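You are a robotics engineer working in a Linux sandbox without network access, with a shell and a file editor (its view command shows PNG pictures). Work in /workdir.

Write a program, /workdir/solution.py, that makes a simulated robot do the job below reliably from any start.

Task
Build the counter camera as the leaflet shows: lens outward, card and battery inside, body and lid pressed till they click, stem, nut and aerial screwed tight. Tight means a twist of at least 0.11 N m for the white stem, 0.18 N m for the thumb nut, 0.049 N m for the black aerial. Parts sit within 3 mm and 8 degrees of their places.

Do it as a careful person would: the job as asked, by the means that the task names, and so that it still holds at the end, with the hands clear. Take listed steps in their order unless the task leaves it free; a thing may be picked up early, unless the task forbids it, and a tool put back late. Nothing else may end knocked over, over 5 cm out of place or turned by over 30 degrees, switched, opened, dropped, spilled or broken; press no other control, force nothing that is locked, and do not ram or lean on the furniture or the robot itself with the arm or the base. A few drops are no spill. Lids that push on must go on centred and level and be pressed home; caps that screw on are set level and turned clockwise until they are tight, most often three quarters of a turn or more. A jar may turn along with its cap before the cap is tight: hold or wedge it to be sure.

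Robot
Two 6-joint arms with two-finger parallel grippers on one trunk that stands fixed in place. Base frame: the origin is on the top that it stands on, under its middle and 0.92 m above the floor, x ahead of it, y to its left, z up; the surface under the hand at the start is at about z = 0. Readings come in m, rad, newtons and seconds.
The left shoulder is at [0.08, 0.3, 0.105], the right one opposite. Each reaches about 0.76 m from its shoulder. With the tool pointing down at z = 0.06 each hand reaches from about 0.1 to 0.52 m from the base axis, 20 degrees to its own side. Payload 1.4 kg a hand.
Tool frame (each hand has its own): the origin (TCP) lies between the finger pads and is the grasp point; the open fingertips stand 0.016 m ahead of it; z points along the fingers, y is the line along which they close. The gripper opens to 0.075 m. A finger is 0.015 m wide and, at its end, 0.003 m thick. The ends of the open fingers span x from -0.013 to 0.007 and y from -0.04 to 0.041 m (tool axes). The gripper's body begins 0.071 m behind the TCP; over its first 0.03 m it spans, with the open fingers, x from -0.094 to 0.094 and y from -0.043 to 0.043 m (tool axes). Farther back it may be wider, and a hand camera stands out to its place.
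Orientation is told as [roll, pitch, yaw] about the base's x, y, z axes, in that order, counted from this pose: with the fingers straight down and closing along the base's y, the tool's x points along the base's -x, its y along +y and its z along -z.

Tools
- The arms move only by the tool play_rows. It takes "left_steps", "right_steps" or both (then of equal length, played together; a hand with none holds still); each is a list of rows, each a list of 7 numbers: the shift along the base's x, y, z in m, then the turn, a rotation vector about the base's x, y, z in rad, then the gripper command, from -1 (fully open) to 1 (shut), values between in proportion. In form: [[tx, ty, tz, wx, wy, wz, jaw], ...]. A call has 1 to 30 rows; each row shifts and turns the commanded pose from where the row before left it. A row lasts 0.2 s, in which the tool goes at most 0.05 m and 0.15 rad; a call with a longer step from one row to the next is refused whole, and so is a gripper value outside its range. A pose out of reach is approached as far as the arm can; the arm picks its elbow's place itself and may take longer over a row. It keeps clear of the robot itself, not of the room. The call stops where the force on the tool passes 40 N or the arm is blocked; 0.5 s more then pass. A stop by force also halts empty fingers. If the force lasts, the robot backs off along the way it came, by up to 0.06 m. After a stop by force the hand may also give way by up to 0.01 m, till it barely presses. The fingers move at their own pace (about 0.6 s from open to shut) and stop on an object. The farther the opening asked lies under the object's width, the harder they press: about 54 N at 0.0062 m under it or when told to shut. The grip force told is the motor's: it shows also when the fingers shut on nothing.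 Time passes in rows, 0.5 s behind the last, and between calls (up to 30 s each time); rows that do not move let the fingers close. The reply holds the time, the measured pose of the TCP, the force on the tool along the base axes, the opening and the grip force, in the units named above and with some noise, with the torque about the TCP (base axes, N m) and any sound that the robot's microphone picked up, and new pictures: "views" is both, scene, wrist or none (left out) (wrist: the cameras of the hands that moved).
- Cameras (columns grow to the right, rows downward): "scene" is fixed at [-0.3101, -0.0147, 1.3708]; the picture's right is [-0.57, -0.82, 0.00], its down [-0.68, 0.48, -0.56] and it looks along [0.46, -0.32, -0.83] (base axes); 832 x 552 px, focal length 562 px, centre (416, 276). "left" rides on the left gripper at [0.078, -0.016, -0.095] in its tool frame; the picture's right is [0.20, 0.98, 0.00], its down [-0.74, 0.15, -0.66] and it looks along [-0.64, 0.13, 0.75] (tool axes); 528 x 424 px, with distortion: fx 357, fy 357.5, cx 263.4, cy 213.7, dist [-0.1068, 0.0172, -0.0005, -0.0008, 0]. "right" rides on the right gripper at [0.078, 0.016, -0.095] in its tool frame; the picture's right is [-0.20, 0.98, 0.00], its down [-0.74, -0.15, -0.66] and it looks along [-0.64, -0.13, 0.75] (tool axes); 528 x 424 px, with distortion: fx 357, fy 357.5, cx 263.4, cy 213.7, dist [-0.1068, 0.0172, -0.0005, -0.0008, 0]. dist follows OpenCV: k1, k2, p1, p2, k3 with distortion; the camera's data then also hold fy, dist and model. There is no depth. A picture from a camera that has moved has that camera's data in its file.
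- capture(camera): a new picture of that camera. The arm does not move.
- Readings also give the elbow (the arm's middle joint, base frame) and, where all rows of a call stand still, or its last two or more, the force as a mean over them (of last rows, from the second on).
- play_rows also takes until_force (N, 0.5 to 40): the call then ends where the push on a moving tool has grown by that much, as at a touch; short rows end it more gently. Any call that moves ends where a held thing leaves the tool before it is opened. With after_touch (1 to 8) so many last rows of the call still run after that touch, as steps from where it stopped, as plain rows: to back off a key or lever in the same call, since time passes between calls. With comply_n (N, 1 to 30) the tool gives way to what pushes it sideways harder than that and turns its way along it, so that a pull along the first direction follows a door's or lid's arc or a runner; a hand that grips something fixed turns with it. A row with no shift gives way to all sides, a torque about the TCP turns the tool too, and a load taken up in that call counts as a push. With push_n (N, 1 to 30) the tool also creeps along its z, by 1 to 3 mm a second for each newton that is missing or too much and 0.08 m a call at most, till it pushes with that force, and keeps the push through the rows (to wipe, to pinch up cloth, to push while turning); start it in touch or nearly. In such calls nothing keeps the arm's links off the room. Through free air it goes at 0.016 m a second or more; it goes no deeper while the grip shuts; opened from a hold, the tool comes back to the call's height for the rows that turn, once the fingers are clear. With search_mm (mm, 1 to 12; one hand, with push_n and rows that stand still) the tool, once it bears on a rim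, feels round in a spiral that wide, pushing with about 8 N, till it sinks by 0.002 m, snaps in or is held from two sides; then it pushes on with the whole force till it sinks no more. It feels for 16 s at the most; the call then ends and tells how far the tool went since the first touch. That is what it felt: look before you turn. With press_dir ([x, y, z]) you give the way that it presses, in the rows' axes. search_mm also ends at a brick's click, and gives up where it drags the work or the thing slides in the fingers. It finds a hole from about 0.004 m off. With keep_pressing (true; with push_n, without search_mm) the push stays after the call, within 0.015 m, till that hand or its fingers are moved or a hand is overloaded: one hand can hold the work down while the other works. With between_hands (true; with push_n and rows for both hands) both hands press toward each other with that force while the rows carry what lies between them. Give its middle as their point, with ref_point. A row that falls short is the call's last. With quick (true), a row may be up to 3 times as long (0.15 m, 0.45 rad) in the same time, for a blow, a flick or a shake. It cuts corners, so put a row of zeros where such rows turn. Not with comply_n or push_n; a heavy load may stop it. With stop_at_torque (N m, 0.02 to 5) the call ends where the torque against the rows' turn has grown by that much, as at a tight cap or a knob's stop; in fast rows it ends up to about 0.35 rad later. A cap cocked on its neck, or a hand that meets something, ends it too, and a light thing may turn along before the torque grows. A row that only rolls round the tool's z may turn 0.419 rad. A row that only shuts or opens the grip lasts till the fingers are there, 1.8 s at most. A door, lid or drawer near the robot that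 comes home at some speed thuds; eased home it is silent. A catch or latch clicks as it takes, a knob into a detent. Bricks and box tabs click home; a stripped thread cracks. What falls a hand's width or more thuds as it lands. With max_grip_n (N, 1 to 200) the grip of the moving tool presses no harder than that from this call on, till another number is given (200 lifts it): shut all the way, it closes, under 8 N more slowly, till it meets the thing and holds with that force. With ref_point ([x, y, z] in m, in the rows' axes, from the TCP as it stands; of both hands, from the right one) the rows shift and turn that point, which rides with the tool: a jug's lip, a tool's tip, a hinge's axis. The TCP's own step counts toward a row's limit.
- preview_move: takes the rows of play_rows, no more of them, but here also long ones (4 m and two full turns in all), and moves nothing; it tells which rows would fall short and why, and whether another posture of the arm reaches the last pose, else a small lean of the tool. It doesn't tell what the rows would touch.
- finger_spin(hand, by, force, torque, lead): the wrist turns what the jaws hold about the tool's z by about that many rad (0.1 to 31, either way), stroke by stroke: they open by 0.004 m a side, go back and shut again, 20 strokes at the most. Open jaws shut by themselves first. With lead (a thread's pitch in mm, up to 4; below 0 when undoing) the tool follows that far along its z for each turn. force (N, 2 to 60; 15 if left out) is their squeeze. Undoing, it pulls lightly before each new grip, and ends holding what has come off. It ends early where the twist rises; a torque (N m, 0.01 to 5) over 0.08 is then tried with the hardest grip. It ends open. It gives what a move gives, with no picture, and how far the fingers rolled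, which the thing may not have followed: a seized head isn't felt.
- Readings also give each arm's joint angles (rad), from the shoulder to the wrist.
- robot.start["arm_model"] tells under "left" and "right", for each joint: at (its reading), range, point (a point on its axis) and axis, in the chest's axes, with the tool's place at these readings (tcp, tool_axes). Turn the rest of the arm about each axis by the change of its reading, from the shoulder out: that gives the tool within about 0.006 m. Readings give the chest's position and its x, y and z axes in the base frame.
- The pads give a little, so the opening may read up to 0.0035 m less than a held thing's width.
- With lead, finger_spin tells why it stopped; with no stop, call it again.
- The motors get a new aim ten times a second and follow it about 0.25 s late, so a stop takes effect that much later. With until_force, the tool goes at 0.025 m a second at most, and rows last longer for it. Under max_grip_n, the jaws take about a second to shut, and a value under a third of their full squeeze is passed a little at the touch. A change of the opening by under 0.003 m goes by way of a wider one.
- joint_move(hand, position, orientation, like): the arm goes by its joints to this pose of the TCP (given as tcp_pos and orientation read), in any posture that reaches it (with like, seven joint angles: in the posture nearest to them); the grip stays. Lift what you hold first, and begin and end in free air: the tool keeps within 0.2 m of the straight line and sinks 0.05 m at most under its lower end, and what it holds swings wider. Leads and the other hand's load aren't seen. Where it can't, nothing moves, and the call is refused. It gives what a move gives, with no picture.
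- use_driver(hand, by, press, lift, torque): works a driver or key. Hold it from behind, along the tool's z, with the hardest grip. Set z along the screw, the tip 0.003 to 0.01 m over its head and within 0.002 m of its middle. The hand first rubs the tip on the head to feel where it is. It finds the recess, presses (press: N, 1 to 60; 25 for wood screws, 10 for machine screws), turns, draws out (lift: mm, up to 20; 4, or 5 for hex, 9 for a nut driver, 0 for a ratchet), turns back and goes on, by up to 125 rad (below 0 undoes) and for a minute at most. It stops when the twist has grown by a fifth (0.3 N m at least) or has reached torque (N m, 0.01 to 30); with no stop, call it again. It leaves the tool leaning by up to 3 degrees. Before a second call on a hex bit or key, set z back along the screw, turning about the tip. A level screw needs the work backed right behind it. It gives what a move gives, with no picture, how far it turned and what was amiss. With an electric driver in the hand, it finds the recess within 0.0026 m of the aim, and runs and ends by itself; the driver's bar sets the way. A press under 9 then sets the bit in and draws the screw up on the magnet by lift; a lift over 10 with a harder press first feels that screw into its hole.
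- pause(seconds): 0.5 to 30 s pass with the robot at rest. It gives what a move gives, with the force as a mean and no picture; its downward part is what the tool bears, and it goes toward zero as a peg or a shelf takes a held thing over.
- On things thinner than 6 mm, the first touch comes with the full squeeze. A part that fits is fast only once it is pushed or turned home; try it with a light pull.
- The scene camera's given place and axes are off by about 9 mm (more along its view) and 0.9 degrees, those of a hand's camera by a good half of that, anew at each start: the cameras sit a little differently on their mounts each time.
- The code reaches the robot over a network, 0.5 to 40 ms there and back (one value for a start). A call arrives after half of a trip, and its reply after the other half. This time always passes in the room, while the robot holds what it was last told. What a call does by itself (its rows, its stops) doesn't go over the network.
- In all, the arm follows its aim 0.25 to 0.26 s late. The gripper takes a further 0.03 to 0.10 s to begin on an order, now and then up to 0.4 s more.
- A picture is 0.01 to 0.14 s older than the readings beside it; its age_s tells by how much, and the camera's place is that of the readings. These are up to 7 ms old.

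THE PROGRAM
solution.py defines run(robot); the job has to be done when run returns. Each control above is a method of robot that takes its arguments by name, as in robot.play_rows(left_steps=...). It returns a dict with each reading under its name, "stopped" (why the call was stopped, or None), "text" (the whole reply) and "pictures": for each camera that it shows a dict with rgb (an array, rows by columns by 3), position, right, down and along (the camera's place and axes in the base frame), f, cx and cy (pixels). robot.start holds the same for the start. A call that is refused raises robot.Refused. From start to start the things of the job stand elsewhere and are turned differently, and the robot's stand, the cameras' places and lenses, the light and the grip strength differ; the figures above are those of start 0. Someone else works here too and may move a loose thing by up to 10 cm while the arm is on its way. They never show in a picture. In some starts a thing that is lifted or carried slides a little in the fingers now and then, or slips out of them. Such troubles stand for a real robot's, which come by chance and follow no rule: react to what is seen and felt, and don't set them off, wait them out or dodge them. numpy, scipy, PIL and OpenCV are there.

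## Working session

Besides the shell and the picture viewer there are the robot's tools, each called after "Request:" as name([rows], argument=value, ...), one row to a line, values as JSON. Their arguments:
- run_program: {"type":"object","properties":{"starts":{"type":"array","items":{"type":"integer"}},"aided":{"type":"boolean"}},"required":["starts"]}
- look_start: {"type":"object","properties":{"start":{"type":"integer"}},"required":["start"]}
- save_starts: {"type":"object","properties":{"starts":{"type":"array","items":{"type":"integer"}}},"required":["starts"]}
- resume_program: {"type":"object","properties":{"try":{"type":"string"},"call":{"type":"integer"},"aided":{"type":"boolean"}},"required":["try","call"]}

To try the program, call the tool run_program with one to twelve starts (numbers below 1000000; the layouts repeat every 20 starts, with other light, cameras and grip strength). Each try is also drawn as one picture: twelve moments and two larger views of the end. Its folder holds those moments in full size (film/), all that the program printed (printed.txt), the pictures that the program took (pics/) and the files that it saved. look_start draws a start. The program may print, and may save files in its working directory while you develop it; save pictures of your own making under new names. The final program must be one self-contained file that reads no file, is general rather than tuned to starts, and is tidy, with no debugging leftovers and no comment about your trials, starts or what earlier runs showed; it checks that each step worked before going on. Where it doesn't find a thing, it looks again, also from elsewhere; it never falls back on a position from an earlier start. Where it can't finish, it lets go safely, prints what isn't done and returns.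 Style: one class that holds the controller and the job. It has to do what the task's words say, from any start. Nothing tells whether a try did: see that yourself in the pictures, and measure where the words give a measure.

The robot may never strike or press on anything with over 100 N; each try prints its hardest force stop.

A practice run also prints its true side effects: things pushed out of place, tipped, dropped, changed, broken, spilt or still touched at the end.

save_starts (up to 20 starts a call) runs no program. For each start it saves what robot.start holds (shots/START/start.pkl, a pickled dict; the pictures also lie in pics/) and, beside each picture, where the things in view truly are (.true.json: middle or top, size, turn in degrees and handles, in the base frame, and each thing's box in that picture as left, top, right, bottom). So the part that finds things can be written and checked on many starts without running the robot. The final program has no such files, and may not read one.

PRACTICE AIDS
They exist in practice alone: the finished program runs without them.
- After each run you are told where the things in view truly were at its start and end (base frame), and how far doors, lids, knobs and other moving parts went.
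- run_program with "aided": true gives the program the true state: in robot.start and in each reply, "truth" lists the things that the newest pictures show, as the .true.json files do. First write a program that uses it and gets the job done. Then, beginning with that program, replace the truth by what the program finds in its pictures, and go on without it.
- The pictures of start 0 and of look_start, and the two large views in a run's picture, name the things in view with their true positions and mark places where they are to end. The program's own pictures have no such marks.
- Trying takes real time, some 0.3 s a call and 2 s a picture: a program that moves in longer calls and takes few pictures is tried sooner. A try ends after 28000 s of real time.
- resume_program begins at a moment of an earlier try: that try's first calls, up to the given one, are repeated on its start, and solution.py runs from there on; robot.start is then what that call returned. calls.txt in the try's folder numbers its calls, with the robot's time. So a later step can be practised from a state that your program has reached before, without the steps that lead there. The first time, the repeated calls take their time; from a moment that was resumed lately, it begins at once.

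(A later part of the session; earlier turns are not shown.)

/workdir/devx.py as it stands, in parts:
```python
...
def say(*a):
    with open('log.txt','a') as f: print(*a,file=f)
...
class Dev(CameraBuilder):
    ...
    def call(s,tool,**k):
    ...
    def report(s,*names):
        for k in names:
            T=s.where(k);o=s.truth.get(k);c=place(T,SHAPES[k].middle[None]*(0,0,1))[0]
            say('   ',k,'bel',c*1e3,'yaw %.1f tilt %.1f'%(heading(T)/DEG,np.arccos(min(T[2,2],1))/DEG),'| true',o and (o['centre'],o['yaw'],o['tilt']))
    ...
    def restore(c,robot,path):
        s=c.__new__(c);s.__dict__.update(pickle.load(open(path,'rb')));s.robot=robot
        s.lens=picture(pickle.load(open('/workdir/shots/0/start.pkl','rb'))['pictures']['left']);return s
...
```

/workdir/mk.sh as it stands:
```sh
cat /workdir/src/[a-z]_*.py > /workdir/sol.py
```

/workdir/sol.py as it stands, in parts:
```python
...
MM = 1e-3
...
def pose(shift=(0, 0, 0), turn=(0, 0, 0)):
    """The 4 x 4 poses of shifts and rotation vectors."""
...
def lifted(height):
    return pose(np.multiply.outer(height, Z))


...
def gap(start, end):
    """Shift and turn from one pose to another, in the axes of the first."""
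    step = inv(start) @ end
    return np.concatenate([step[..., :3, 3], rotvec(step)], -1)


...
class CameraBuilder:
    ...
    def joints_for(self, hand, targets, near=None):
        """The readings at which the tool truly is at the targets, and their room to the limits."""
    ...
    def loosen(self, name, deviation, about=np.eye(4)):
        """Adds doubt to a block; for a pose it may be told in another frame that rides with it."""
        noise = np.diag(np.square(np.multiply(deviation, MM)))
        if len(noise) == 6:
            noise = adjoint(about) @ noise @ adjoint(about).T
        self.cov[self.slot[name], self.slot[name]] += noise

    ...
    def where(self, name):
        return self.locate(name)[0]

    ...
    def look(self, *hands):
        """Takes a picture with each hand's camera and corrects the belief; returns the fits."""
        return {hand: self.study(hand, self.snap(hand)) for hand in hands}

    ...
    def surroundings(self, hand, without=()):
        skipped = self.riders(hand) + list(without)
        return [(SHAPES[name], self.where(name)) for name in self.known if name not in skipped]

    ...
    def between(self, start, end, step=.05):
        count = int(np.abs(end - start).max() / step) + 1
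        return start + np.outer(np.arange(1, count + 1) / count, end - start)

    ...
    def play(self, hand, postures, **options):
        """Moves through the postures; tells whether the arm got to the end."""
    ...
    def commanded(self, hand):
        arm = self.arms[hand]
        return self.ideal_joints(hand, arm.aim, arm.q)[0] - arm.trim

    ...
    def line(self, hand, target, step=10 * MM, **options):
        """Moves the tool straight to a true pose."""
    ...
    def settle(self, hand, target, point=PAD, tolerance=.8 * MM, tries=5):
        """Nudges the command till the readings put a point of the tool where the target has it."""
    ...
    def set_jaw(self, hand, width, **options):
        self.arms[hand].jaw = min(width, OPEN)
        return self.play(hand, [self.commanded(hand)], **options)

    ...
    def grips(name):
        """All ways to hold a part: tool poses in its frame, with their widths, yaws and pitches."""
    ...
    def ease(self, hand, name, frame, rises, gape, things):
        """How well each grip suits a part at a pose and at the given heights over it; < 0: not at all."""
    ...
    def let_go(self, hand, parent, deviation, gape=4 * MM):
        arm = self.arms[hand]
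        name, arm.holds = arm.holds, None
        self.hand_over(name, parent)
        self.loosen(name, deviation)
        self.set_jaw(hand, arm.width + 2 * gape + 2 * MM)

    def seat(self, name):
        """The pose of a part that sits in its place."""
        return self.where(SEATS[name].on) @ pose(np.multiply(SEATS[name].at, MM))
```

Request:
run_program(starts=[18,5], aided=true)

```text
start 18: the program ran to its end; ended at 266 s after 52 calls; force stops 0; side effects: none; picture: runs/006_start18/film.png
truly, at the start (base frame, m): round black foot middle [0.268, 0.063, 0.017], turned -101.0 degrees; grey arm middle [0.324, 0.352, 0.007], turned 69.0 degrees; red memory card middle [0.236, -0.105, 0.024], turned -102.0 degrees; orange battery middle [0.165, -0.11, 0.029], turned 60.0 degrees; white stem middle [0.376, 0.249, 0.059], turned -96.0 degrees; thumb nut middle [0.398, 0.002, 0.008], turned -18.0 degrees; white camera body middle [0.381, -0.101, 0.036], turned -17.0 degrees; grey lid middle [0.089, 0.136, 0.012], turned 48.0 degrees; black aerial middle [0.37, 0.19, 0.052], turned -96.0 degrees; green tray middle [0.477, -0.337, 0.008], turned -90.0 degrees; blue parts board middle [0.289, 0.228, 0.01], turned -96.0 degrees; small green bag middle [0.248, -0.42, 0.049], its own corners [[0.144, -0.338, 0.049], [0.134, -0.488, 0.049], [0.334, -0.501, 0.048], [0.344, -0.351, 0.048]], 100% lying open; small red bag middle [0.246, -0.417, 0.045], its own corners [[0.137, -0.342, 0.044], [0.136, -0.492, 0.045], [0.336, -0.492, 0.044], [0.337, -0.342, 0.044]], 100% lying open; small red bag middle [0.247, -0.419, 0.041], its own corners [[0.137, -0.344, 0.041], [0.138, -0.494, 0.041], [0.338, -0.494, 0.04], [0.337, -0.344, 0.04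]], 100% lying open; small blue bag middle [0.244, -0.418, 0.037], its own corners [[0.135, -0.344, 0.037], [0.135, -0.494, 0.036], [0.335, -0.493, 0.036], [0.335, -0.343, 0.036]], 100% lying open; small red bag middle [0.244, -0.431, 0.051], its own corners [[0.14, -0.348, 0.051], [0.129, -0.497, 0.051], [0.329, -0.512, 0.05], [0.339, -0.362, 0.051]], 100% lying open
truly, at the end (base frame, m): round black foot middle [0.268, 0.063, 0.017], turned -101.0 degrees; grey arm middle [0.324, 0.352, 0.007], turned 69.0 degrees; red memory card middle [0.236, -0.105, 0.024], turned -102.0 degrees; orange battery middle [0.165, -0.11, 0.029], turned 60.0 degrees; white stem middle [0.268, 0.063, 0.076], turned -95.0 degrees; thumb nut middle [0.398, 0.002, 0.008], turned -18.0 degrees; white camera body middle [0.381, -0.101, 0.036], turned -17.0 degrees; grey lid middle [0.089, 0.136, 0.012], turned 48.0 degrees; black aerial middle [0.37, 0.19, 0.052], turned -96.0 degrees; blue parts block middle [0.261, -0.111, 0.01], turned -102.0 degrees; blue parts board middle [0.289, 0.228, 0.01], turned -96.0 degrees; camera leaflet middle [0.582, 0.001, 0.133], turned -90.0 degrees; spares drawer middle [-0.008, 0.14, -0.092], slid to 0.0 (shut 0.0, open 0.25); small red bag middle [0.246, -0.417, 0.045], its own corners [[0.137, -0.342, 0.044], [0.136, -0.492, 0.045], [0.336, -0.492, 0.044], [0.337, -0.342, 0.044]], 100% lying open; small red bag middle [0.243, -0.415, 0.033], its own corners [[0.128, -0.349, 0.032], [0.139, -0.498, 0.032], [0.339, -0.483, 0.032], [0.327, -0.334, 0.032]], 100% lying open; small green bag middle [0.248, -0.42, 0.049], its own corners [[0.144, -0.338, 0.049], [0.134, -0.488, 0.049], [0.334, -0.501, 0.048], [0.344, -0.351, 0.048]], 100% lying open
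truly, parts that move: spares drawer slides from 0 (shut) to 250 (open) mm: 0 at the start, 0 to 0 on the way, 0 at the end; stationery drawer slides from 0 (shut) to 250 (open) mm: 0 at the start, 0 to 0 on the way, 0 at the end

start 5: the program ran to its end; ended at 166 s after 48 calls; force stops 0; side effects: cam stem is still touched; picture: runs/006_start5/film.png
truly, at the start (base frame, m): round black foot middle [0.293, 0.109, 0.017], turned -75.0 degrees; grey arm middle [0.137, 0.134, 0.007], turned -127.0 degrees; orange battery middle [0.103, -0.032, 0.029], turned 31.0 degrees; white stem middle [0.38, 0.323, 0.059], turned -97.0 degrees; thumb nut middle [0.326, 0.454, 0.008], turned -86.0 degrees; white camera body middle [0.4, -0.084, 0.036], turned -97.0 degrees; grey lid middle [0.232, -0.209, 0.012], turned 153.0 degrees; black aerial middle [0.373, 0.263, 0.052], turned -97.0 degrees; green tray middle [0.477, -0.287, 0.008], turned -90.0 degrees; blue parts board middle [0.292, 0.303, 0.01], turned -97.0 degrees; small green bag middle [0.248, -0.37, 0.049], its own corners [[0.144, -0.288, 0.049], [0.134, -0.438, 0.049], [0.334, -0.451, 0.048], [0.344, -0.301, 0.048]], 100% lying open; small red bag middle [0.246, -0.367, 0.045], its own corners [[0.137, -0.292, 0.044], [0.136, -0.442, 0.045], [0.336, -0.442, 0.044], [0.337, -0.292, 0.044]], 100% lying open; small red bag middle [0.244, -0.381, 0.051], its own corners [[0.14, -0.298, 0.051], [0.129, -0.447, 0.051], [0.329, -0.462, 0.05], [0.339, -0.312, 0.051]], 100% lying open; small blue bag middle [0.244, -0.368, 0.037], its own corners [[0.135, -0.294, 0.037], [0.135, -0.444, 0.036], [0.335, -0.443, 0.036], [0.335, -0.293, 0.036]], 100% lying open; small green bag middle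 [0.246, -0.38, 0.043], its own corners [[0.13, -0.315, 0.043], [0.143, -0.464, 0.042], [0.342, -0.448, 0.042], [0.33, -0.298, 0.042]], 100% lying open; small red bag middle [0.243, -0.365, 0.033], its own corners [[0.128, -0.299, 0.032], [0.139, -0.448, 0.032], [0.339, -0.433, 0.032], [0.327, -0.284, 0.032]], 100% lying open
truly, at the end (base frame, m): round black foot middle [0.292, 0.112, 0.017], turned -78.0 degrees; grey arm middle [0.137, 0.134, 0.007], turned -127.0 degrees; orange battery middle [0.103, -0.032, 0.029], turned 31.0 degrees; white stem middle [0.292, 0.112, 0.076], turned 91.0 degrees; thumb nut middle [0.326, 0.454, 0.008], turned -86.0 degrees; white camera body middle [0.4, -0.084, 0.036], turned -97.0 degrees; grey lid middle [0.232, -0.209, 0.012], turned 153.0 degrees; black aerial middle [0.373, 0.263, 0.052], turned -97.0 degrees; blue parts block middle [0.257, -0.087, 0.01], turned -78.0 degrees; blue parts board middle [0.292, 0.303, 0.01], turned -97.0 degrees; camera leaflet middle [0.561, 0.084, 0.133], turned -89.0 degrees; spares drawer middle [-0.008, 0.19, -0.092], slid to 0.0 (shut 0.0, open 0.25); small red bag middle [0.246, -0.367, 0.045], its own corners [[0.137, -0.292, 0.044], [0.136, -0.442, 0.045], [0.336, -0.442, 0.044], [0.337, -0.292, 0.044]], 100% lying open; small green bag middle [0.248, -0.37, 0.049], its own corners [[0.144, -0.288, 0.049], [0.134, -0.438, 0.049], [0.334, -0.451, 0.048], [0.344, -0.301, 0.048]], 100% lying open; small red bag middle [0.243, -0.365, 0.033], its own corners [[0.128, -0.299, 0.032], [0.139, -0.448, 0.032], [0.339, -0.433, 0.032], [0.327, -0.284, 0.032]], 100% lying open; small blue bag middle [0.244, -0.368, 0.037], its own corners [[0.135, -0.294, 0.037], [0.135, -0.444, 0.036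], [0.335, -0.443, 0.036], [0.335, -0.293, 0.036]], 100% lying open
truly, parts that move: spares drawer slides from 0 (shut) to 250 (open) mm: 0 at the start, 0 to 0 on the way, 0 at the end; stationery drawer slides from 0 (shut) to 250 (open) mm: 0 at the start, 0 to 0 on the way, 0 at the end
```

```bash
cd /workdir; cut -c1-420 runs/006_start18/log.txt; tail -n 22 runs/006_start5/log.txt | cut -c1-420
```

```text
#1 t1 play_r l n3 [394.7 297.9 113.5] F[ 1.  0. -1.] M-0.04 w75.0 g0  
#2 t4 play_r l n12 [347.1 371.9 469.6] F[-1. -1. -5.] M0.01 w75.0 g0  
#3 t5 joint_ l n0 [347.6 372.2 469.4] F[ 1. -0. -1.] M0.02 w75.0 g0  
#4 t6 play_r r n3 [ 402.5 -296.4  130.8] F[-1. -1. -1.] M-0.01 w74.7 g0  
#5 t9 play_r r n13 [ 346.3 -228.9  469.3] F[-0. -0. -2.] M0.03 w74.7 g0  
#6 t10 joint_ r n0 [ 347.2 -228.2  469.5] F[-0. -1. -3.] M0.06 w74.7 g0  
#7 t13 play_r l n10 [291.8 293.4 209.3] F[ 1. -0.  1.] M0.03 w75.0 g0  
#8   look l left:106/94/7 boar:64/91/3 arm:112/83/3 stem:99/79/0 aeri:75/94/1
#9 t15 play_r l n7 [235.7 248.4 151.1] F[1. 1. 0.] M-0.04 w75.0 g0  
#10   look l left:106/90/1 boar:205/56/7! arm:163/82/7 foot:14/97/0 stem:27/98/2 aeri:75/96/2
#11 t18 play_r l n8 [242.2 143.4 187.8] F[-1.  1. -1.] M0.05 w75.0 g0  
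#12   look l left:106/84/1 boar:141/69/12 body:212/81/2 arm:23/89/4 foot:114/69/4 bloc:78/86/0 stem:66/90/1 aeri:18/100/0 nut:56/71/0
#13 t22 play_r l n13 [352.9 367.3 451.6] F[-0.  1. -1.] M0.00 w75.0 g0  
#14 t25 play_r r n12 [ 349.2 -152.3  150.5] F[-2. -1. -2.] M0.02 w74.7 g0  
#15   look r righ:102/97/2 body:298/86/1 foot:38/85/2 boar:23/94/8 nut:40/81/6
#16 t28 play_r r n11 [ 191.6 -197.8  172.8] F[1. 1. 1.] M0.00 w74.7 g0  
#17   look r righ:103/92/0 body:269/86/2 bloc:122/86/14 batt:47/95/1 foot:143/89/2 card:26/81/0 lid:14/85/0 nut:24/74/1
#18 t31 play_r r n7 [250.4 -41.1 132.9] F[ 0. -1. -1.] M0.01 w74.7 g0  
#19   look r righ:103/92/0 body:56/81/0 foot:126/89/1 boar:225/76/6 lid:31/95/1 nut:56/82/0 stem:60/89/3 aeri:55/81/1
#20 t35 play_r r n17 [ 350.9 -226.3  471.6] F[ 0.  1. -0.] M-0.01 w74.7 g0  
#21 t39 play_r l n14 [389.3 253.5 108.4] F[-0.  1. -1.] M0.00 w75.0 g0  
#22   look l left:106/90/1 arm:102/87/7 stem:81/74/5 aeri:25/84/0
pitch row 0
#23 t46 play_r l n22 [374.5 248.8 112.4] F[-1.  1.  0.] M-0.01 w37.9 g0  
#24   look l left:91/94/2 boar:176/51/62! body:61/84/1 stem:98/93/18 foot:56/84/4 aeri:77/85/2 nut:56/80/2
#25 t47 play_r l n1 [375.6 250.1 112. ] F[-1.  1. -1.] M-0.02 w37.9 g0  
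#26 t48 play_r l n5 [377.  249.8  71. ] F[ 2. -0.  2.] M0.01 w37.9 g0  
#27 t49 play_r l n1 [374.9 249.8  65.9] F[ 1. -1.  0.] M0.01 w37.9 g0  
#28 t50 play_r l n1 [374.9 250.1  67.1] F[-2.  0. -2.] M0.00 w37.9 g0  
#29 t50 play_r l n1 [376.  249.   68.5] F[1. 0. 0.] M-0.02 w37.9 g0  
#30 t52 play_r l n1 [375.9 249.2  68.3] F[-1.  0. -0.] M-0.06 w20.6 g27 {'max_grip_n': 30} 
#31 t53 play_r l n3 [375.7 249.1  97.3] F[-3.  0. -3.] M0.07 w20.6 g27  
pick True
#32   look l boar:157/78/52! stem:79/90/1 body:39/65/0 foot:109/76/2 aeri:27/65/3 nut:42/74/10
    stem bel [375.9 250.3  87.7] yaw -96.3 tilt 0.4 | true ([0.377, 0.249, 0.087], -96.0, 0)
margin 0.2906257000182271
#33 t59 play_r l n18 [271.4  65.8 107.3] F[-1.  1. -1.] M-0.01 w20.6 g27  
#34   look l body:156/83/1 boar:77/88/6 foot:88/63/1 stem:79/81/0 bloc:35/77/2 aeri:76/96/2 nut:43/70/0
#35 t64 play_r r n16 [247.9 -22.6  95.2] F[-0. -0.  1.] M-0.07 w74.7 g0  
#36   look r righ:103/89/0 foot:119/79/9 boar:225/65/4 stem:61/98/2 nut:56/85/1 aeri:80/95/0
#37 t65 play_r l n1 [270.3  64.5  99.6] F[ 2. -1. -0.] M0.00 w20.6 g26  
#38 t66 play_r l n1 [269.4  62.1  96.7] F[ 0. -0.  0.] M0.02 w20.6 g26  
#39 t66 play_r l n1 [268.9  62.6  96.5] F[ 1.  0. -1.] M0.01 w20.6 g26  
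#40 t67 play_r l n1 [268.6  62.5  97.6] F[1. 0. 0.] M-0.03 w20.6 g27  
#41   look l body:139/81/1 boar:68/85/0 foot:86/78/2 stem:78/85/0 bloc:26/76/4 aeri:82/98/3 nut:29/75/0
#42   look r righ:103/89/0 foot:110/76/1 boar:220/63/3 stem:50/100/1 nut:56/89/0 aeri:72/93/0
   err [   0.2   -0.3   15.4    0.3   -2.6 1615.4] sd [ 0.2  0.2  0.2  2.9  2.8 44.9]
    stem bel [267.3  62.8  87. ] yaw -8.4 tilt 0.2 | true ([0.268, 0.063, 0.088], -8.0, 0)
    foot bel [267.6  62.8  16.9] yaw -101.0 tilt 0.1 | true ([0.268, 0.063, 0.017], -101.0, 0)
=== snapshot stem call 42
#43 t69 play_r l n6 [268.7  62.5  86.1] F[ 1. -0.  2.] M-0.03 w20.6 g27 {'until_force': 6} 
#44   look l body:145/74/0 boar:61/88/2 foot:85/74/2 stem:78/80/0 bloc:19/89/3 aeri:76/98/0 nut:23/65/0!
#45   look r righ:103/90/0 foot:90/82/1 boar:222/71/1 stem:50/98/0 nut:56/87/0 aeri:49/100/0
    stem bel [267.5  62.8  75.8] yaw -8.4 tilt 0.2 | true ([0.268, 0.063, 0.076], -8.0, 0)
    foot bel [267.6  62.9  16.8] yaw -101.0 tilt 0.1 | true ([0.268, 0.063, 0.017], -101.0, 0)
#46 t71 pause {'seconds': 0.5} 
#47 t135 finger l n0 [268.4  67.7  77.5] F[ 1. -0.  0.] M0.06 w74.5 g0 {'by': 6.3, 'force': 15, 'torque': 0.15, 'lead': 1.0} fingers rolled: 0.733 | strokes: 3
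#48   look r righ:103/85/0 foot:99/78/12 boar:222/70/8 stem:96/83/31! nut:56/89/0 aeri:60/93/0
    stem bel [268.4  69.4  67.1] yaw -85.0 tilt 2.8 | true ([0.268, 0.063, 0.076], -85.0, 0)
    foot bel [267.7  62.9  16.8] yaw -101.0 tilt 0.1 | true ([0.268, 0.063, 0.017], -101.0, 0)
#49 t191 finger l n0 [263.6  78.  106.4] F[0. 1. 1.] M0.01 w4.6 g16 {'by': 6.3, 'force': 15, 'torque': 0.15, 'lead': 1.0} fingers rolled: 0.0 | strokes: 0 | stopped: the grip shut on nothing
#50   look r righ:103/89/0 foot:126/60/16 boar:208/62/14 stem:34/64/51! nut:56/87/6 aeri:80/91/3
    stem bel [263.4  80.3  96.1] yaw -78.5 tilt 5.8 | true ([0.268, 0.063, 0.076], -84.0, 0)
    foot bel [267.7  62.9  16.8] yaw -101.0 tilt 0.1 | true ([0.268, 0.063, 0.017], -101.0, 0)
#51 t266 finger l n0 [276.6  96.  137. ] F[0. 0. 0.] M-0.06 w0.0 g0 {'by': 6.3, 'force': 15, 'torque': 0.15, 'lead': 1.0} fingers rolled: 0.017 | strokes: 1 | stopped: the grip shut on nothing
#52   look r righ:103/90/0 foot:113/57/23! boar:230/63/22 stem:47/31/10! nut:56/87/2 aeri:80/93/0
    stem bel [277.3  98.9 126.8] yaw -91.5 tilt 9.9 | true ([0.268, 0.063, 0.076], -95.0, 0)
    foot bel [267.7  62.9  16.8] yaw -101.0 tilt 0.1 | true ([0.268, 0.063, 0.017], -101.0, 0)
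   err [    0.3    -0.5    16.7    -5.      9.3 -2337. ] sd [ 0.2  0.2  0.2  3.   2.9 44.8]
    stem bel [292.1 109.1  88.3] yaw 151.1 tilt 0.3 | true ([0.292, 0.109, 0.089], 151.0, 1)
    foot bel [292.6 109.7  17. ] yaw -75.0 tilt 0.1 | true ([0.293, 0.109, 0.017], -75.0, 0)
=== snapshot stem call 38
#39 t68 play_r l n6 [290.  110.   93.4] F[ 0.  0. -1.] M0.05 w20.8 g29 {'until_force': 6} stopped in row 6 (left hand): the force on the tool changed by as much as was asked; the commanded pose now lies on the row's line, as far along as the tool got
#40   look l body:14/100/0 foot:85/64/5 boar:54/64/4 stem:77/75/0 aeri:82/98/4
#41   look r righ:102/86/0 foot:100/80/1 arm:141/82/1 boar:231/49/12! stem:40/97/8 aeri:77/88/1
    stem bel [291.7 109.5  84.7] yaw 151.0 tilt 0.3 | true ([0.292, 0.109, 0.085], 151.0, 1)
    foot bel [292.7 109.7  16.9] yaw -75.0 tilt 0.2 | true ([0.293, 0.109, 0.017], -75.0, 0)
#42 t70 pause {'seconds': 0.5} 
#43 t105 finger l n0 [323.1 126.  107.4] F[ 0. -0. -1.] M0.05 w75.0 g0 {'by': 6.3, 'force': 15, 'torque': 0.15, 'lead': 1.0} stopped: the force on the tool changed by as much as was asked; the commanded pose is now the measured one | fingers rolled: 0.506 | strokes: 1
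#44   look r righ:102/89/0 foot:119/59/13 arm:160/81/3 boar:237/43/11! stem:42/50/9! aeri:74/92/1
    stem bel [324.1 124.3  98.6] yaw 94.9 tilt 2.0 | true ([0.293, 0.11, 0.076], 116.0, 0)
    foot bel [292.7 109.7  16.9] yaw -75.0 tilt 0.2 | true ([0.293, 0.11, 0.017], -75.0, 0)
#45 t136 finger l n0 [314.9 119.1 107.1] F[ 4.  1. -1.] M0.30 w64.7 g0 {'by': 6.3, 'force': 15, 'torque': 0.15, 'lead': 1.0} fingers rolled: 0.0 | strokes: 2 | stopped: the twist at the wrist rose to the torque asked for
#46   look r righ:103/87/1 foot:110/59/8 arm:160/83/4 boar:236/57/13 stem:50/50/29! aeri:63/88/24
    stem bel [314.5 116.9  98.4] yaw 82.6 tilt 6.5 | true ([0.292, 0.111, 0.076], 100.0, 0)
    foot bel [292.7 109.6  17. ] yaw -75.0 tilt 0.3 | true ([0.292, 0.111, 0.017], -77.0, 0)
#47 t166 finger l n0 [310.7 109.7 102.4] F[ 4.  0. -1.] M0.45 w56.0 g0 {'by': 6.3, 'force': 15, 'torque': 0.15, 'lead': 1.0} fingers rolled: 0.0 | strokes: 2 | stopped: the twist at the wrist rose to the torque asked for
#48   look r righ:102/91/1 foot:106/61/7 arm:150/80/7 stem:61/27/6! boar:186/61/2 aeri:47/91/23
    stem bel [308.8 107.   94. ] yaw 73.6 tilt 15.0 | true ([0.292, 0.112, 0.076], 91.0, 0)
    foot bel [292.6 109.6  17. ] yaw -75.0 tilt 0.3 | true ([0.292, 0.112, 0.017], -78.0, 0)
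```

```bash
cd /workdir; cat >> devx.py <<'E'
def longest(ok):
    best=[]
    for i in range(len(ok)):
        run=list(itertools.takewhile(lambda k:ok[k],[(i+j)%len(ok) for j in range(len(ok))]))
        if len(run)>len(best):best=run
    return best
def stroke_yaws(c,h,name,row,most=10):
    S=pose(c.seat(name)[:3,3]);e=c.ease(h,name,S,[0,.006],4*MM,c.surroundings(h,[name])).reshape(5,-1)[row];run=longest(e>0.3)
    cut=max(len(run)-most,0);run=run[cut//2:len(run)-(cut-cut//2)];say('stroke yaws',[k*15 for k in run]);return [row*24+k for k in run[::-1]]
def ring(c,h,name,ks,rises):
    S=pose(c.seat(name)[:3,3]);g=c.grips(name).tools[ks];T=S@lifted(rises*np.ones(len(ks)))@g
    q,m=c.joints_for(h,T);return T,q
E
cat > solution.py <<'E'
import sys; sys.path.insert(0,'/workdir')
from devx import *
@guard
def run(robot):
    c=Dev.restore(robot,'/workdir/runs/006_start18/snap_stem.pkl');h='left';name='stem'
    c.line(h,lifted(-.0115)@c.where(h),2*MM)
    c.let_go(h,'foot',(.5,.5,1,10,10,0));c.look('right');c.report(name,'foot')
    ks=stroke_yaws(c,h,name,1)
    T,q=ring(c,h,name,ks,.004)
    c.play(h,list(c.between(c.commanded(h),q[0],.06)))
    for i in range(14):
        rise=gap(c.seat(name),c.where(name))[2];say('rise',rise*1e3)
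        T,q=ring(c,h,name,ks,rise);c.settle(h,T[0],tries=3)
        c.set_jaw(h,0,max_grip_n=10 if i<10 else 20)
        T,q=ring(c,h,name,ks,rise-np.linspace(0,.002,len(ks)))
        ok=c.play(h,q[1:],**(dict(stop_at_torque=.1) if i%2 else {}))
        if ok:c.call('pause',seconds=.5)
        c.set_jaw(h,.031)
        c.loosen(name,(.3,.3,1,5,5,0));c.loosen('foot',(1,1,0,0,0,0))
        k=norm(q-c.arms[h].q,axis=1).argmin();T,q=ring(c,h,name,ks,rise)
        c.play(h,q[:k+1][::-1]);c.look('right');c.report(name,'foot')
E
sh mk.sh; tail -3 runs/006_start18/calls.txt; sed -n 41,44p runs/006_start18/calls.txt | cut -c1-200
```

```text
50 191.4 s capture
51 265.5 s finger_spin
52 265.6 s capture
41 67.3 s capture
42 67.4 s capture
43 69.3 s play_rows
44 69.4 s capture
```

Request:
resume_program(try="006_start18", call=42, aided=true)

```text
start 18: the program ran to its end; ended at 260 s after 125 calls; force stops 0; side effects: none; picture: runs/007_start18/film.png
truly, at the start (base frame, m): round black foot middle [0.268, 0.063, 0.017], turned -101.0 degrees; grey arm middle [0.324, 0.352, 0.007], turned 69.0 degrees; red memory card middle [0.236, -0.105, 0.024], turned -102.0 degrees; orange battery middle [0.165, -0.11, 0.029], turned 60.0 degrees; white stem middle [0.376, 0.249, 0.059], turned -96.0 degrees; thumb nut middle [0.398, 0.002, 0.008], turned -18.0 degrees; white camera body middle [0.381, -0.101, 0.036], turned -17.0 degrees; grey lid middle [0.089, 0.136, 0.012], turned 48.0 degrees; black aerial middle [0.37, 0.19, 0.052], turned -96.0 degrees; green tray middle [0.477, -0.337, 0.008], turned -90.0 degrees; blue parts board middle [0.289, 0.228, 0.01], turned -96.0 degrees; small green bag middle [0.248, -0.42, 0.049], its own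 corners [[0.144, -0.338, 0.049], [0.134, -0.488, 0.049], [0.334, -0.501, 0.048], [0.344, -0.351, 0.048]], 100% lying open; small red bag middle [0.246, -0.417, 0.045], its own corners [[0.137, -0.342, 0.044], [0.136, -0.492, 0.045], [0.336, -0.492, 0.044], [0.337, -0.342, 0.044]], 100% lying open; small red bag middle [0.247, -0.419, 0.041], its own corners [[0.137, -0.344, 0.041], [0.138, -0.494, 0.041], [0.338, -0.494, 0.04], [0.337, -0.344, 0.04]], 100% lying open; small blue bag middle [0.244, -0.418, 0.037], its own corners [[0.135, -0.344, 0.037], [0.135, -0.494, 0.036], [0.335, -0.493, 0.036], [0.335, -0.343, 0.036]], 100% lying open; small red bag middle [0.244, -0.431, 0.051], its own corners [[0.14, -0.348, 0.051], [0.129, -0.497, 0.051], [0.329, -0.512, 0.05], [0.339, -0.362, 0.051]], 100% lying open
truly, at the end (base frame, m): round black foot middle [0.269, 0.066, 0.017], turned -99.0 degrees; grey arm middle [0.324, 0.352, 0.007], turned 69.0 degrees; red memory card middle [0.236, -0.105, 0.024], turned -102.0 degrees; orange battery middle [0.165, -0.11, 0.029], turned 60.0 degrees; white stem middle [0.269, 0.066, 0.073], turned -2.0 degrees; thumb nut middle [0.398, 0.002, 0.008], turned -18.0 degrees; white camera body middle [0.381, -0.101, 0.036], turned -17.0 degrees; grey lid middle [0.089, 0.136, 0.012], turned 48.0 degrees; black aerial middle [0.37, 0.19, 0.052], turned -96.0 degrees; blue parts block middle [0.261, -0.111, 0.01], turned -102.0 degrees; blue parts board middle [0.289, 0.228, 0.01], turned -96.0 degrees; camera leaflet middle [0.582, 0.001, 0.133], turned -90.0 degrees; spares drawer middle [-0.008, 0.14, -0.092], slid to 0.0 (shut 0.0, open 0.25); small red bag middle [0.246, -0.417, 0.045], its own corners [[0.137, -0.342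, 0.044], [0.136, -0.492, 0.045], [0.336, -0.492, 0.044], [0.337, -0.342, 0.044]], 100% lying open; green tray middle [0.477, -0.337, 0.008], turned -90.0 degrees; small red bag middle [0.243, -0.415, 0.033], its own corners [[0.128, -0.349, 0.032], [0.139, -0.498, 0.032], [0.339, -0.483, 0.032], [0.327, -0.334, 0.032]], 100% lying open
truly, parts that move: spares drawer slides from 0 (shut) to 250 (open) mm: 0 at the start, 0 to 0 on the way, 0 at the end
```

```bash
cd /workdir; d=$(ls -d runs/* | tail -1); echo $d; cut -c1-260 $d/log.txt | grep -v "look" | sed 's/bel \[[^|]*| //' | awk '!/n1 .*g0 *$/'
```

```text
runs/007_start18
#43 t69 play_r l n6 [268.6  62.5  86. ] F[ 2. -0.  2.] M-0.01 w20.7 g26  
    stem true ([0.268, 0.063, 0.076], -8.0, 0)
    foot true ([0.268, 0.063, 0.017], -101.0, 0)
stroke yaws [255, 270, 285, 300, 315, 330, 345, 0, 15, 30]
#46 t74 play_r l n12 [260.8  64.1  86.5] F[-1.  2.  1.] M-0.50 w31.2 g2  
rise 4.2527363331063235
#47 t74 play_r l n1 [261.2  64.6  86.1] F[-4.  7. -2.] M-0.66 w31.3 g2  
#48 t75 play_r l n1 [261.8  65.2  86.1] F[-3.  5. -2.] M-0.57 w31.2 g2  
#49 t76 play_r l n1 [262.2  65.2  86.3] F[-3.  4.  0.] M-0.61 w31.0 g1  
#50 t77 play_r l n1 [265.2  62.   86.2] F[-2.  3.  0.] M-0.63 w21.4 g12 {'max_grip_n': 10} 
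#51 t82 play_r l n18 [269.4  66.7  85.8] F[1. 1. 1.] M-0.03 w21.3 g12  
#52 t83 pause {'seconds': 0.5} 
#54 t88 play_r l n19 [268.9  68.3  83.4] F[-2.  6. -4.] M-0.89 w31.9 g3  
    stem true ([0.268, 0.063, 0.076], -132.0, 0)
    foot true ([0.268, 0.063, 0.017], -100.0, 0)
rise 4.120389414570182
#56 t89 play_r l n1 [268.6  68.   83.7] F[-0.  3. -2.] M-0.79 w31.8 g2  
#57 t90 play_r l n1 [268.5  67.7  83.9] F[ 0.  5. -2.] M-0.78 w31.8 g2  
#58 t90 play_r l n1 [268.7  67.9  84. ] F[ 0.  4. -4.] M-0.77 w31.8 g2  
#59 t92 play_r l n1 [270.6  64.7  83.8] F[-0.  3. -1.] M-0.79 w21.4 g8 {'max_grip_n': 10} 
#60 t99 play_r l n18 [268.5  61.   83.5] F[-2.  2. -0.] M0.07 w21.4 g7 {'stop_at_torque': 0.1} stopped in row 18 (left hand): the torque grew by the amount asked; the commanded pose is now the measured one
#62 t104 play_r l n19 [262.1  66.2  85. ] F[-0.  4. -1.] M-0.59 w31.6 g2  
    stem true ([0.268, 0.064, 0.076], 109.0, 0)
    foot true ([0.268, 0.064, 0.017], -100.0, 0)
rise 3.631006683047014
#64 t105 play_r l n1 [263.4  66.9  84.9] F[-1.  2.  0.] M-0.54 w31.5 g1  
#65 t106 play_r l n1 [264.2  67.6  84.6] F[-4.  4. -3.] M-0.53 w31.6 g1  
#66 t106 play_r l n1 [264.7  67.5  84.3] F[-1.  3.  0.] M-0.61 w31.5 g1  
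#67 t108 play_r l n1 [268.3  64.2  84.1] F[-2.  4. -1.] M-0.66 w21.2 g14 {'max_grip_n': 10} 
#68 t112 play_r l n18 [270.   65.6  83.4] F[-3.  2. -0.] M0.07 w21.3 g14  
#69 t113 pause {'seconds': 0.5} 
#71 t118 play_r l n19 [268.   69.2  84.9] F[1. 2. 0.] M-0.68 w31.3 g2  
    stem true ([0.269, 0.065, 0.075], -14.0, 0)
    foot true ([0.269, 0.065, 0.017], -100.0, 0)
rise 3.3475761839025613
#73 t119 play_r l n1 [267.6  68.9  84.9] F[-1.  2.  0.] M-0.56 w31.3 g1  
#74 t120 play_r l n1 [267.5  68.9  84.8] F[-2.  4. -1.] M-0.54 w31.3 g2  
#75 t121 play_r l n1 [267.3  68.6  84.8] F[-0.  3.  1.] M-0.52 w31.2 g2  
#76 t122 play_r l n1 [269.5  64.5  84.5] F[-1.  4.  0.] M-0.64 w21.0 g14 {'max_grip_n': 10} 
#77 t129 play_r l n18 [268.1  62.2  84.2] F[ 1. -2.  2.] M0.09 w21.2 g12 {'stop_at_torque': 0.1} 
#78 t130 pause {'seconds': 0.5} 
#80 t136 play_r l n19 [263.9  67.   84.5] F[1. 1. 1.] M-0.60 w31.5 g1  
    stem true ([0.269, 0.065, 0.075], -143.0, 0)
    foot true ([0.269, 0.065, 0.017], -100.0, 0)
rise 2.8813246398343186
#82 t137 play_r l n1 [264.3  67.7  84.1] F[-2.  4. -2.] M-0.63 w31.5 g1  
#83 t138 play_r l n1 [264.5  67.6  84. ] F[-3.  5. -3.] M-0.59 w31.5 g2  
#84 t138 play_r l n1 [265.2  68.1  83.9] F[-2.  4. -0.] M-0.57 w31.6 g1  
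#85 t140 play_r l n1 [269.6  65.3  84.1] F[-2.  4.  0.] M-0.62 w21.2 g10 {'max_grip_n': 10} 
#86 t144 play_r l n18 [270.1  64.8  83.8] F[-1. -1.  2.] M0.05 w21.2 g10  
#87 t145 pause {'seconds': 0.5} 
#89 t150 play_r l n19 [268.8  69.8  83.6] F[-3.  3. -3.] M-0.57 w31.5 g2  
    stem true ([0.269, 0.065, 0.074], 100.0, 0)
    foot true ([0.269, 0.065, 0.017], -100.0, 0)
rise 2.3149354306895504
#91 t151 play_r l n1 [268.5  69.5  83.6] F[-1.  3. -1.] M-0.54 w31.3 g1  
#92 t152 play_r l n1 [268.2  69.2  83.4] F[-1.  2.  0.] M-0.47 w31.3 g1  
#93 t153 play_r l n1 [268.1  69.2  83.5] F[-0.  3. -1.] M-0.51 w31.6 g1  
#94 t154 play_r l n1 [270.5  65.5  83. ] F[-2.  3. -0.] M-0.55 w21.5 g7 {'max_grip_n': 10} 
#95 t161 play_r l n18 [269.   62.8  82.9] F[ 1. -1.  2.] M0.05 w21.5 g7 {'stop_at_torque': 0.1} 
#96 t162 pause {'seconds': 0.5} 
#98 t167 play_r l n19 [264.4  67.7  83.6] F[1. 1. 0.] M-0.53 w31.7 g1  
    stem true ([0.269, 0.065, 0.074], -28.0, 0)
    foot true ([0.269, 0.065, 0.017], -100.0, 0)
rise 1.740287368001442
#100 t168 play_r l n1 [264.9  68.2  83.5] F[-2.  3. -1.] M-0.53 w31.7 g1  
#101 t169 play_r l n1 [265.   68.4  83.1] F[-1.  3.  0.] M-0.60 w31.8 g2  
#102 t170 play_r l n1 [265.5  68.8  82.9] F[-2.  4. -2.] M-0.59 w31.8 g1  
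#103 t171 play_r l n1 [268.9  65.2  82.9] F[-1.  4. -0.] M-0.60 w21.4 g10 {'max_grip_n': 10} 
#104 t176 play_r l n18 [269.6  65.3  82.5] F[-1.  1.  2.] M0.02 w21.4 g9  
#105 t176 pause {'seconds': 0.5} 
#107 t182 play_r l n19 [268.7  69.8  82.3] F[1. 1. 0.] M-0.59 w31.5 g1  
    stem true ([0.269, 0.065, 0.073], -149.0, 0)
    foot true ([0.269, 0.065, 0.017], -99.0, 0)
rise 1.4232328580759228
#109 t183 play_r l n1 [268.6  69.8  82.3] F[-1.  3. -0.] M-0.50 w31.5 g2  
#110 t184 play_r l n1 [268.4  69.7  82.2] F[-1.  3. -2.] M-0.51 w31.5 g2  
#111 t184 play_r l n1 [268.5  69.7  82.2] F[-1.  3. -1.] M-0.52 w31.5 g2  
#112 t186 play_r l n1 [271.  66.  82.] F[-1.  2.  1.] M-0.49 w21.2 g10 {'max_grip_n': 10} 
#113 t192 play_r l n18 [269.2  63.2  81.6] F[-2.  2.  0.] M0.09 w21.6 g10 {'stop_at_torque': 0.1} 
#114 t193 pause {'seconds': 0.5} 
#116 t199 play_r l n19 [265.   68.2  83.1] F[-1.  2.  1.] M-0.46 w31.4 g1  
    stem true ([0.269, 0.065, 0.073], 83.0, 0)
    foot true ([0.269, 0.065, 0.017], -99.0, 0)
rise 0.682296924811112
#119 t200 play_r l n1 [265.7  69.   82.3] F[-4.  7. -1.] M-0.63 w31.4 g1  
#120 t201 play_r l n1 [265.8  69.3  82.6] F[0. 1. 1.] M-0.60 w31.4 g2  
#121 t203 play_r l n1 [269.   65.7  82.3] F[-2.  3.  0.] M-0.61 w21.1 g6 {'max_grip_n': 10} 
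#122 t207 play_r l n18 [269.6  62.6  81.6] F[-2. -1.  0.] M0.17 w21.4 g7  
#123 t208 pause {'seconds': 0.5} 
#125 t213 play_r l n19 [267.3  69.6  80. ] F[-1.  1. -1.] M-0.47 w31.6 g0  
    stem true ([0.269, 0.066, 0.073], 4.0, 0)
    foot true ([0.269, 0.066, 0.017], -99.0, 0)
rise 0.806312254017328
#127 t214 play_r l n1 [267.2  69.6  80.1] F[-0.  2. -1.] M-0.50 w31.6 g1  
#128 t215 play_r l n1 [267.1  69.5  80.3] F[-1.  3. -4.] M-0.56 w31.7 g1  
#129 t216 play_r l n1 [267.1  69.5  80.3] F[-2.  2. -3.] M-0.48 w31.6 g1  
#130 t217 play_r l n1 [269.6  66.1  80.4] F[-2.  2. -0.] M-0.51 w21.1 g10 {'max_grip_n': 10} 
#131 t218 play_r l n18 [268.7  65.4  80.1] F[ 0. -1.  1.] M-0.14 w21.2 g11 {'stop_at_torque': 0.1} stopped in row 3 (left hand): the torque grew by the amount asked; the commanded pose is now the measured one
#133 t220 play_r l n1 [265.9  69.5  80.3] F[ 0.  1. -1.] M-0.36 w31.6 g2  
    stem true ([0.269, 0.066, 0.073], 0.0, 0)
    foot true ([0.269, 0.066, 0.017], -99.0, 0)
rise 0.10664625105636857
#138 t224 play_r l n1 [269.9  66.4  81. ] F[-2.  1. -1.] M-0.37 w21.2 g16 {'max_grip_n': 20} 
#139 t228 play_r l n18 [266.7  45.3  81.9] F[-1. -0.  0.] M-0.04 w0.1 g21  stopped in row 18 (left hand): the held thing left the tool; the commanded pose is now the measured one
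#141 t233 play_r l n17 [267.1  70.   80.3] F[-0. -1. -0.] M-0.20 w31.1 g1  
    stem true ([0.269, 0.066, 0.073], -6.0, 0)
    foot true ([0.269, 0.066, 0.017], -99.0, 0)
rise 0.5113807436940392
#143 t234 play_r l n1 [267.6  70.   80.6] F[ 1. -1.  0.] M-0.25 w31.1 g1  
#145 t236 play_r l n1 [268.1  70.2  80.5] F[-2.  3. -1.] M-0.18 w31.0 g1  
#146 t237 play_r l n1 [271.   67.1  81.2] F[ 1. -0. -0.] M-0.20 w20.9 g16 {'max_grip_n': 20} 
#147 t238 play_r l n18 [270.9  66.9  80.9] F[0. 0. 1.] M-0.16 w20.9 g17 {'stop_at_torque': 0.1} stopped in row 2 (left hand): the torque grew by the amount asked; the commanded pose is now the measured one
    stem true ([0.269, 0.066, 0.073], -3.0, 0)
    foot true ([0.269, 0.066, 0.017], -99.0, 0)
rise 0.49407876707613374
#154 t244 play_r l n1 [269.9  66.   80.7] F[ 1.  2. -0.] M-0.27 w21.2 g16 {'max_grip_n': 20} 
#155 t248 play_r l n18 [269.3  62.2  81.4] F[-3.  1.  0.] M0.35 w21.5 g17  
#156 t249 pause {'seconds': 0.5} 
#158 t254 play_r l n19 [267.6  67.   82.6] F[-0. -0. -0.] M-0.18 w31.0 g0  
    stem true ([0.269, 0.066, 0.073], -6.0, 0)
    foot true ([0.269, 0.066, 0.017], -99.0, 0)
rise 0.3514344000875337
#163 t258 play_r l n1 [269.4  66.   81.5] F[-1.  3.  0.] M-0.33 w21.0 g16 {'max_grip_n': 20} 
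#164 t259 play_r l n18 [268.9  66.   81.9] F[1. 0. 1.] M-0.10 w21.0 g16 {'stop_at_torque': 0.1} stopped in row 2 (left hand): the torque grew by the amount asked; the commanded pose is now the measured one
    stem true ([0.269, 0.066, 0.073], -2.0, 0)
    foot true ([0.269, 0.066, 0.017], -99.0, 0)
```

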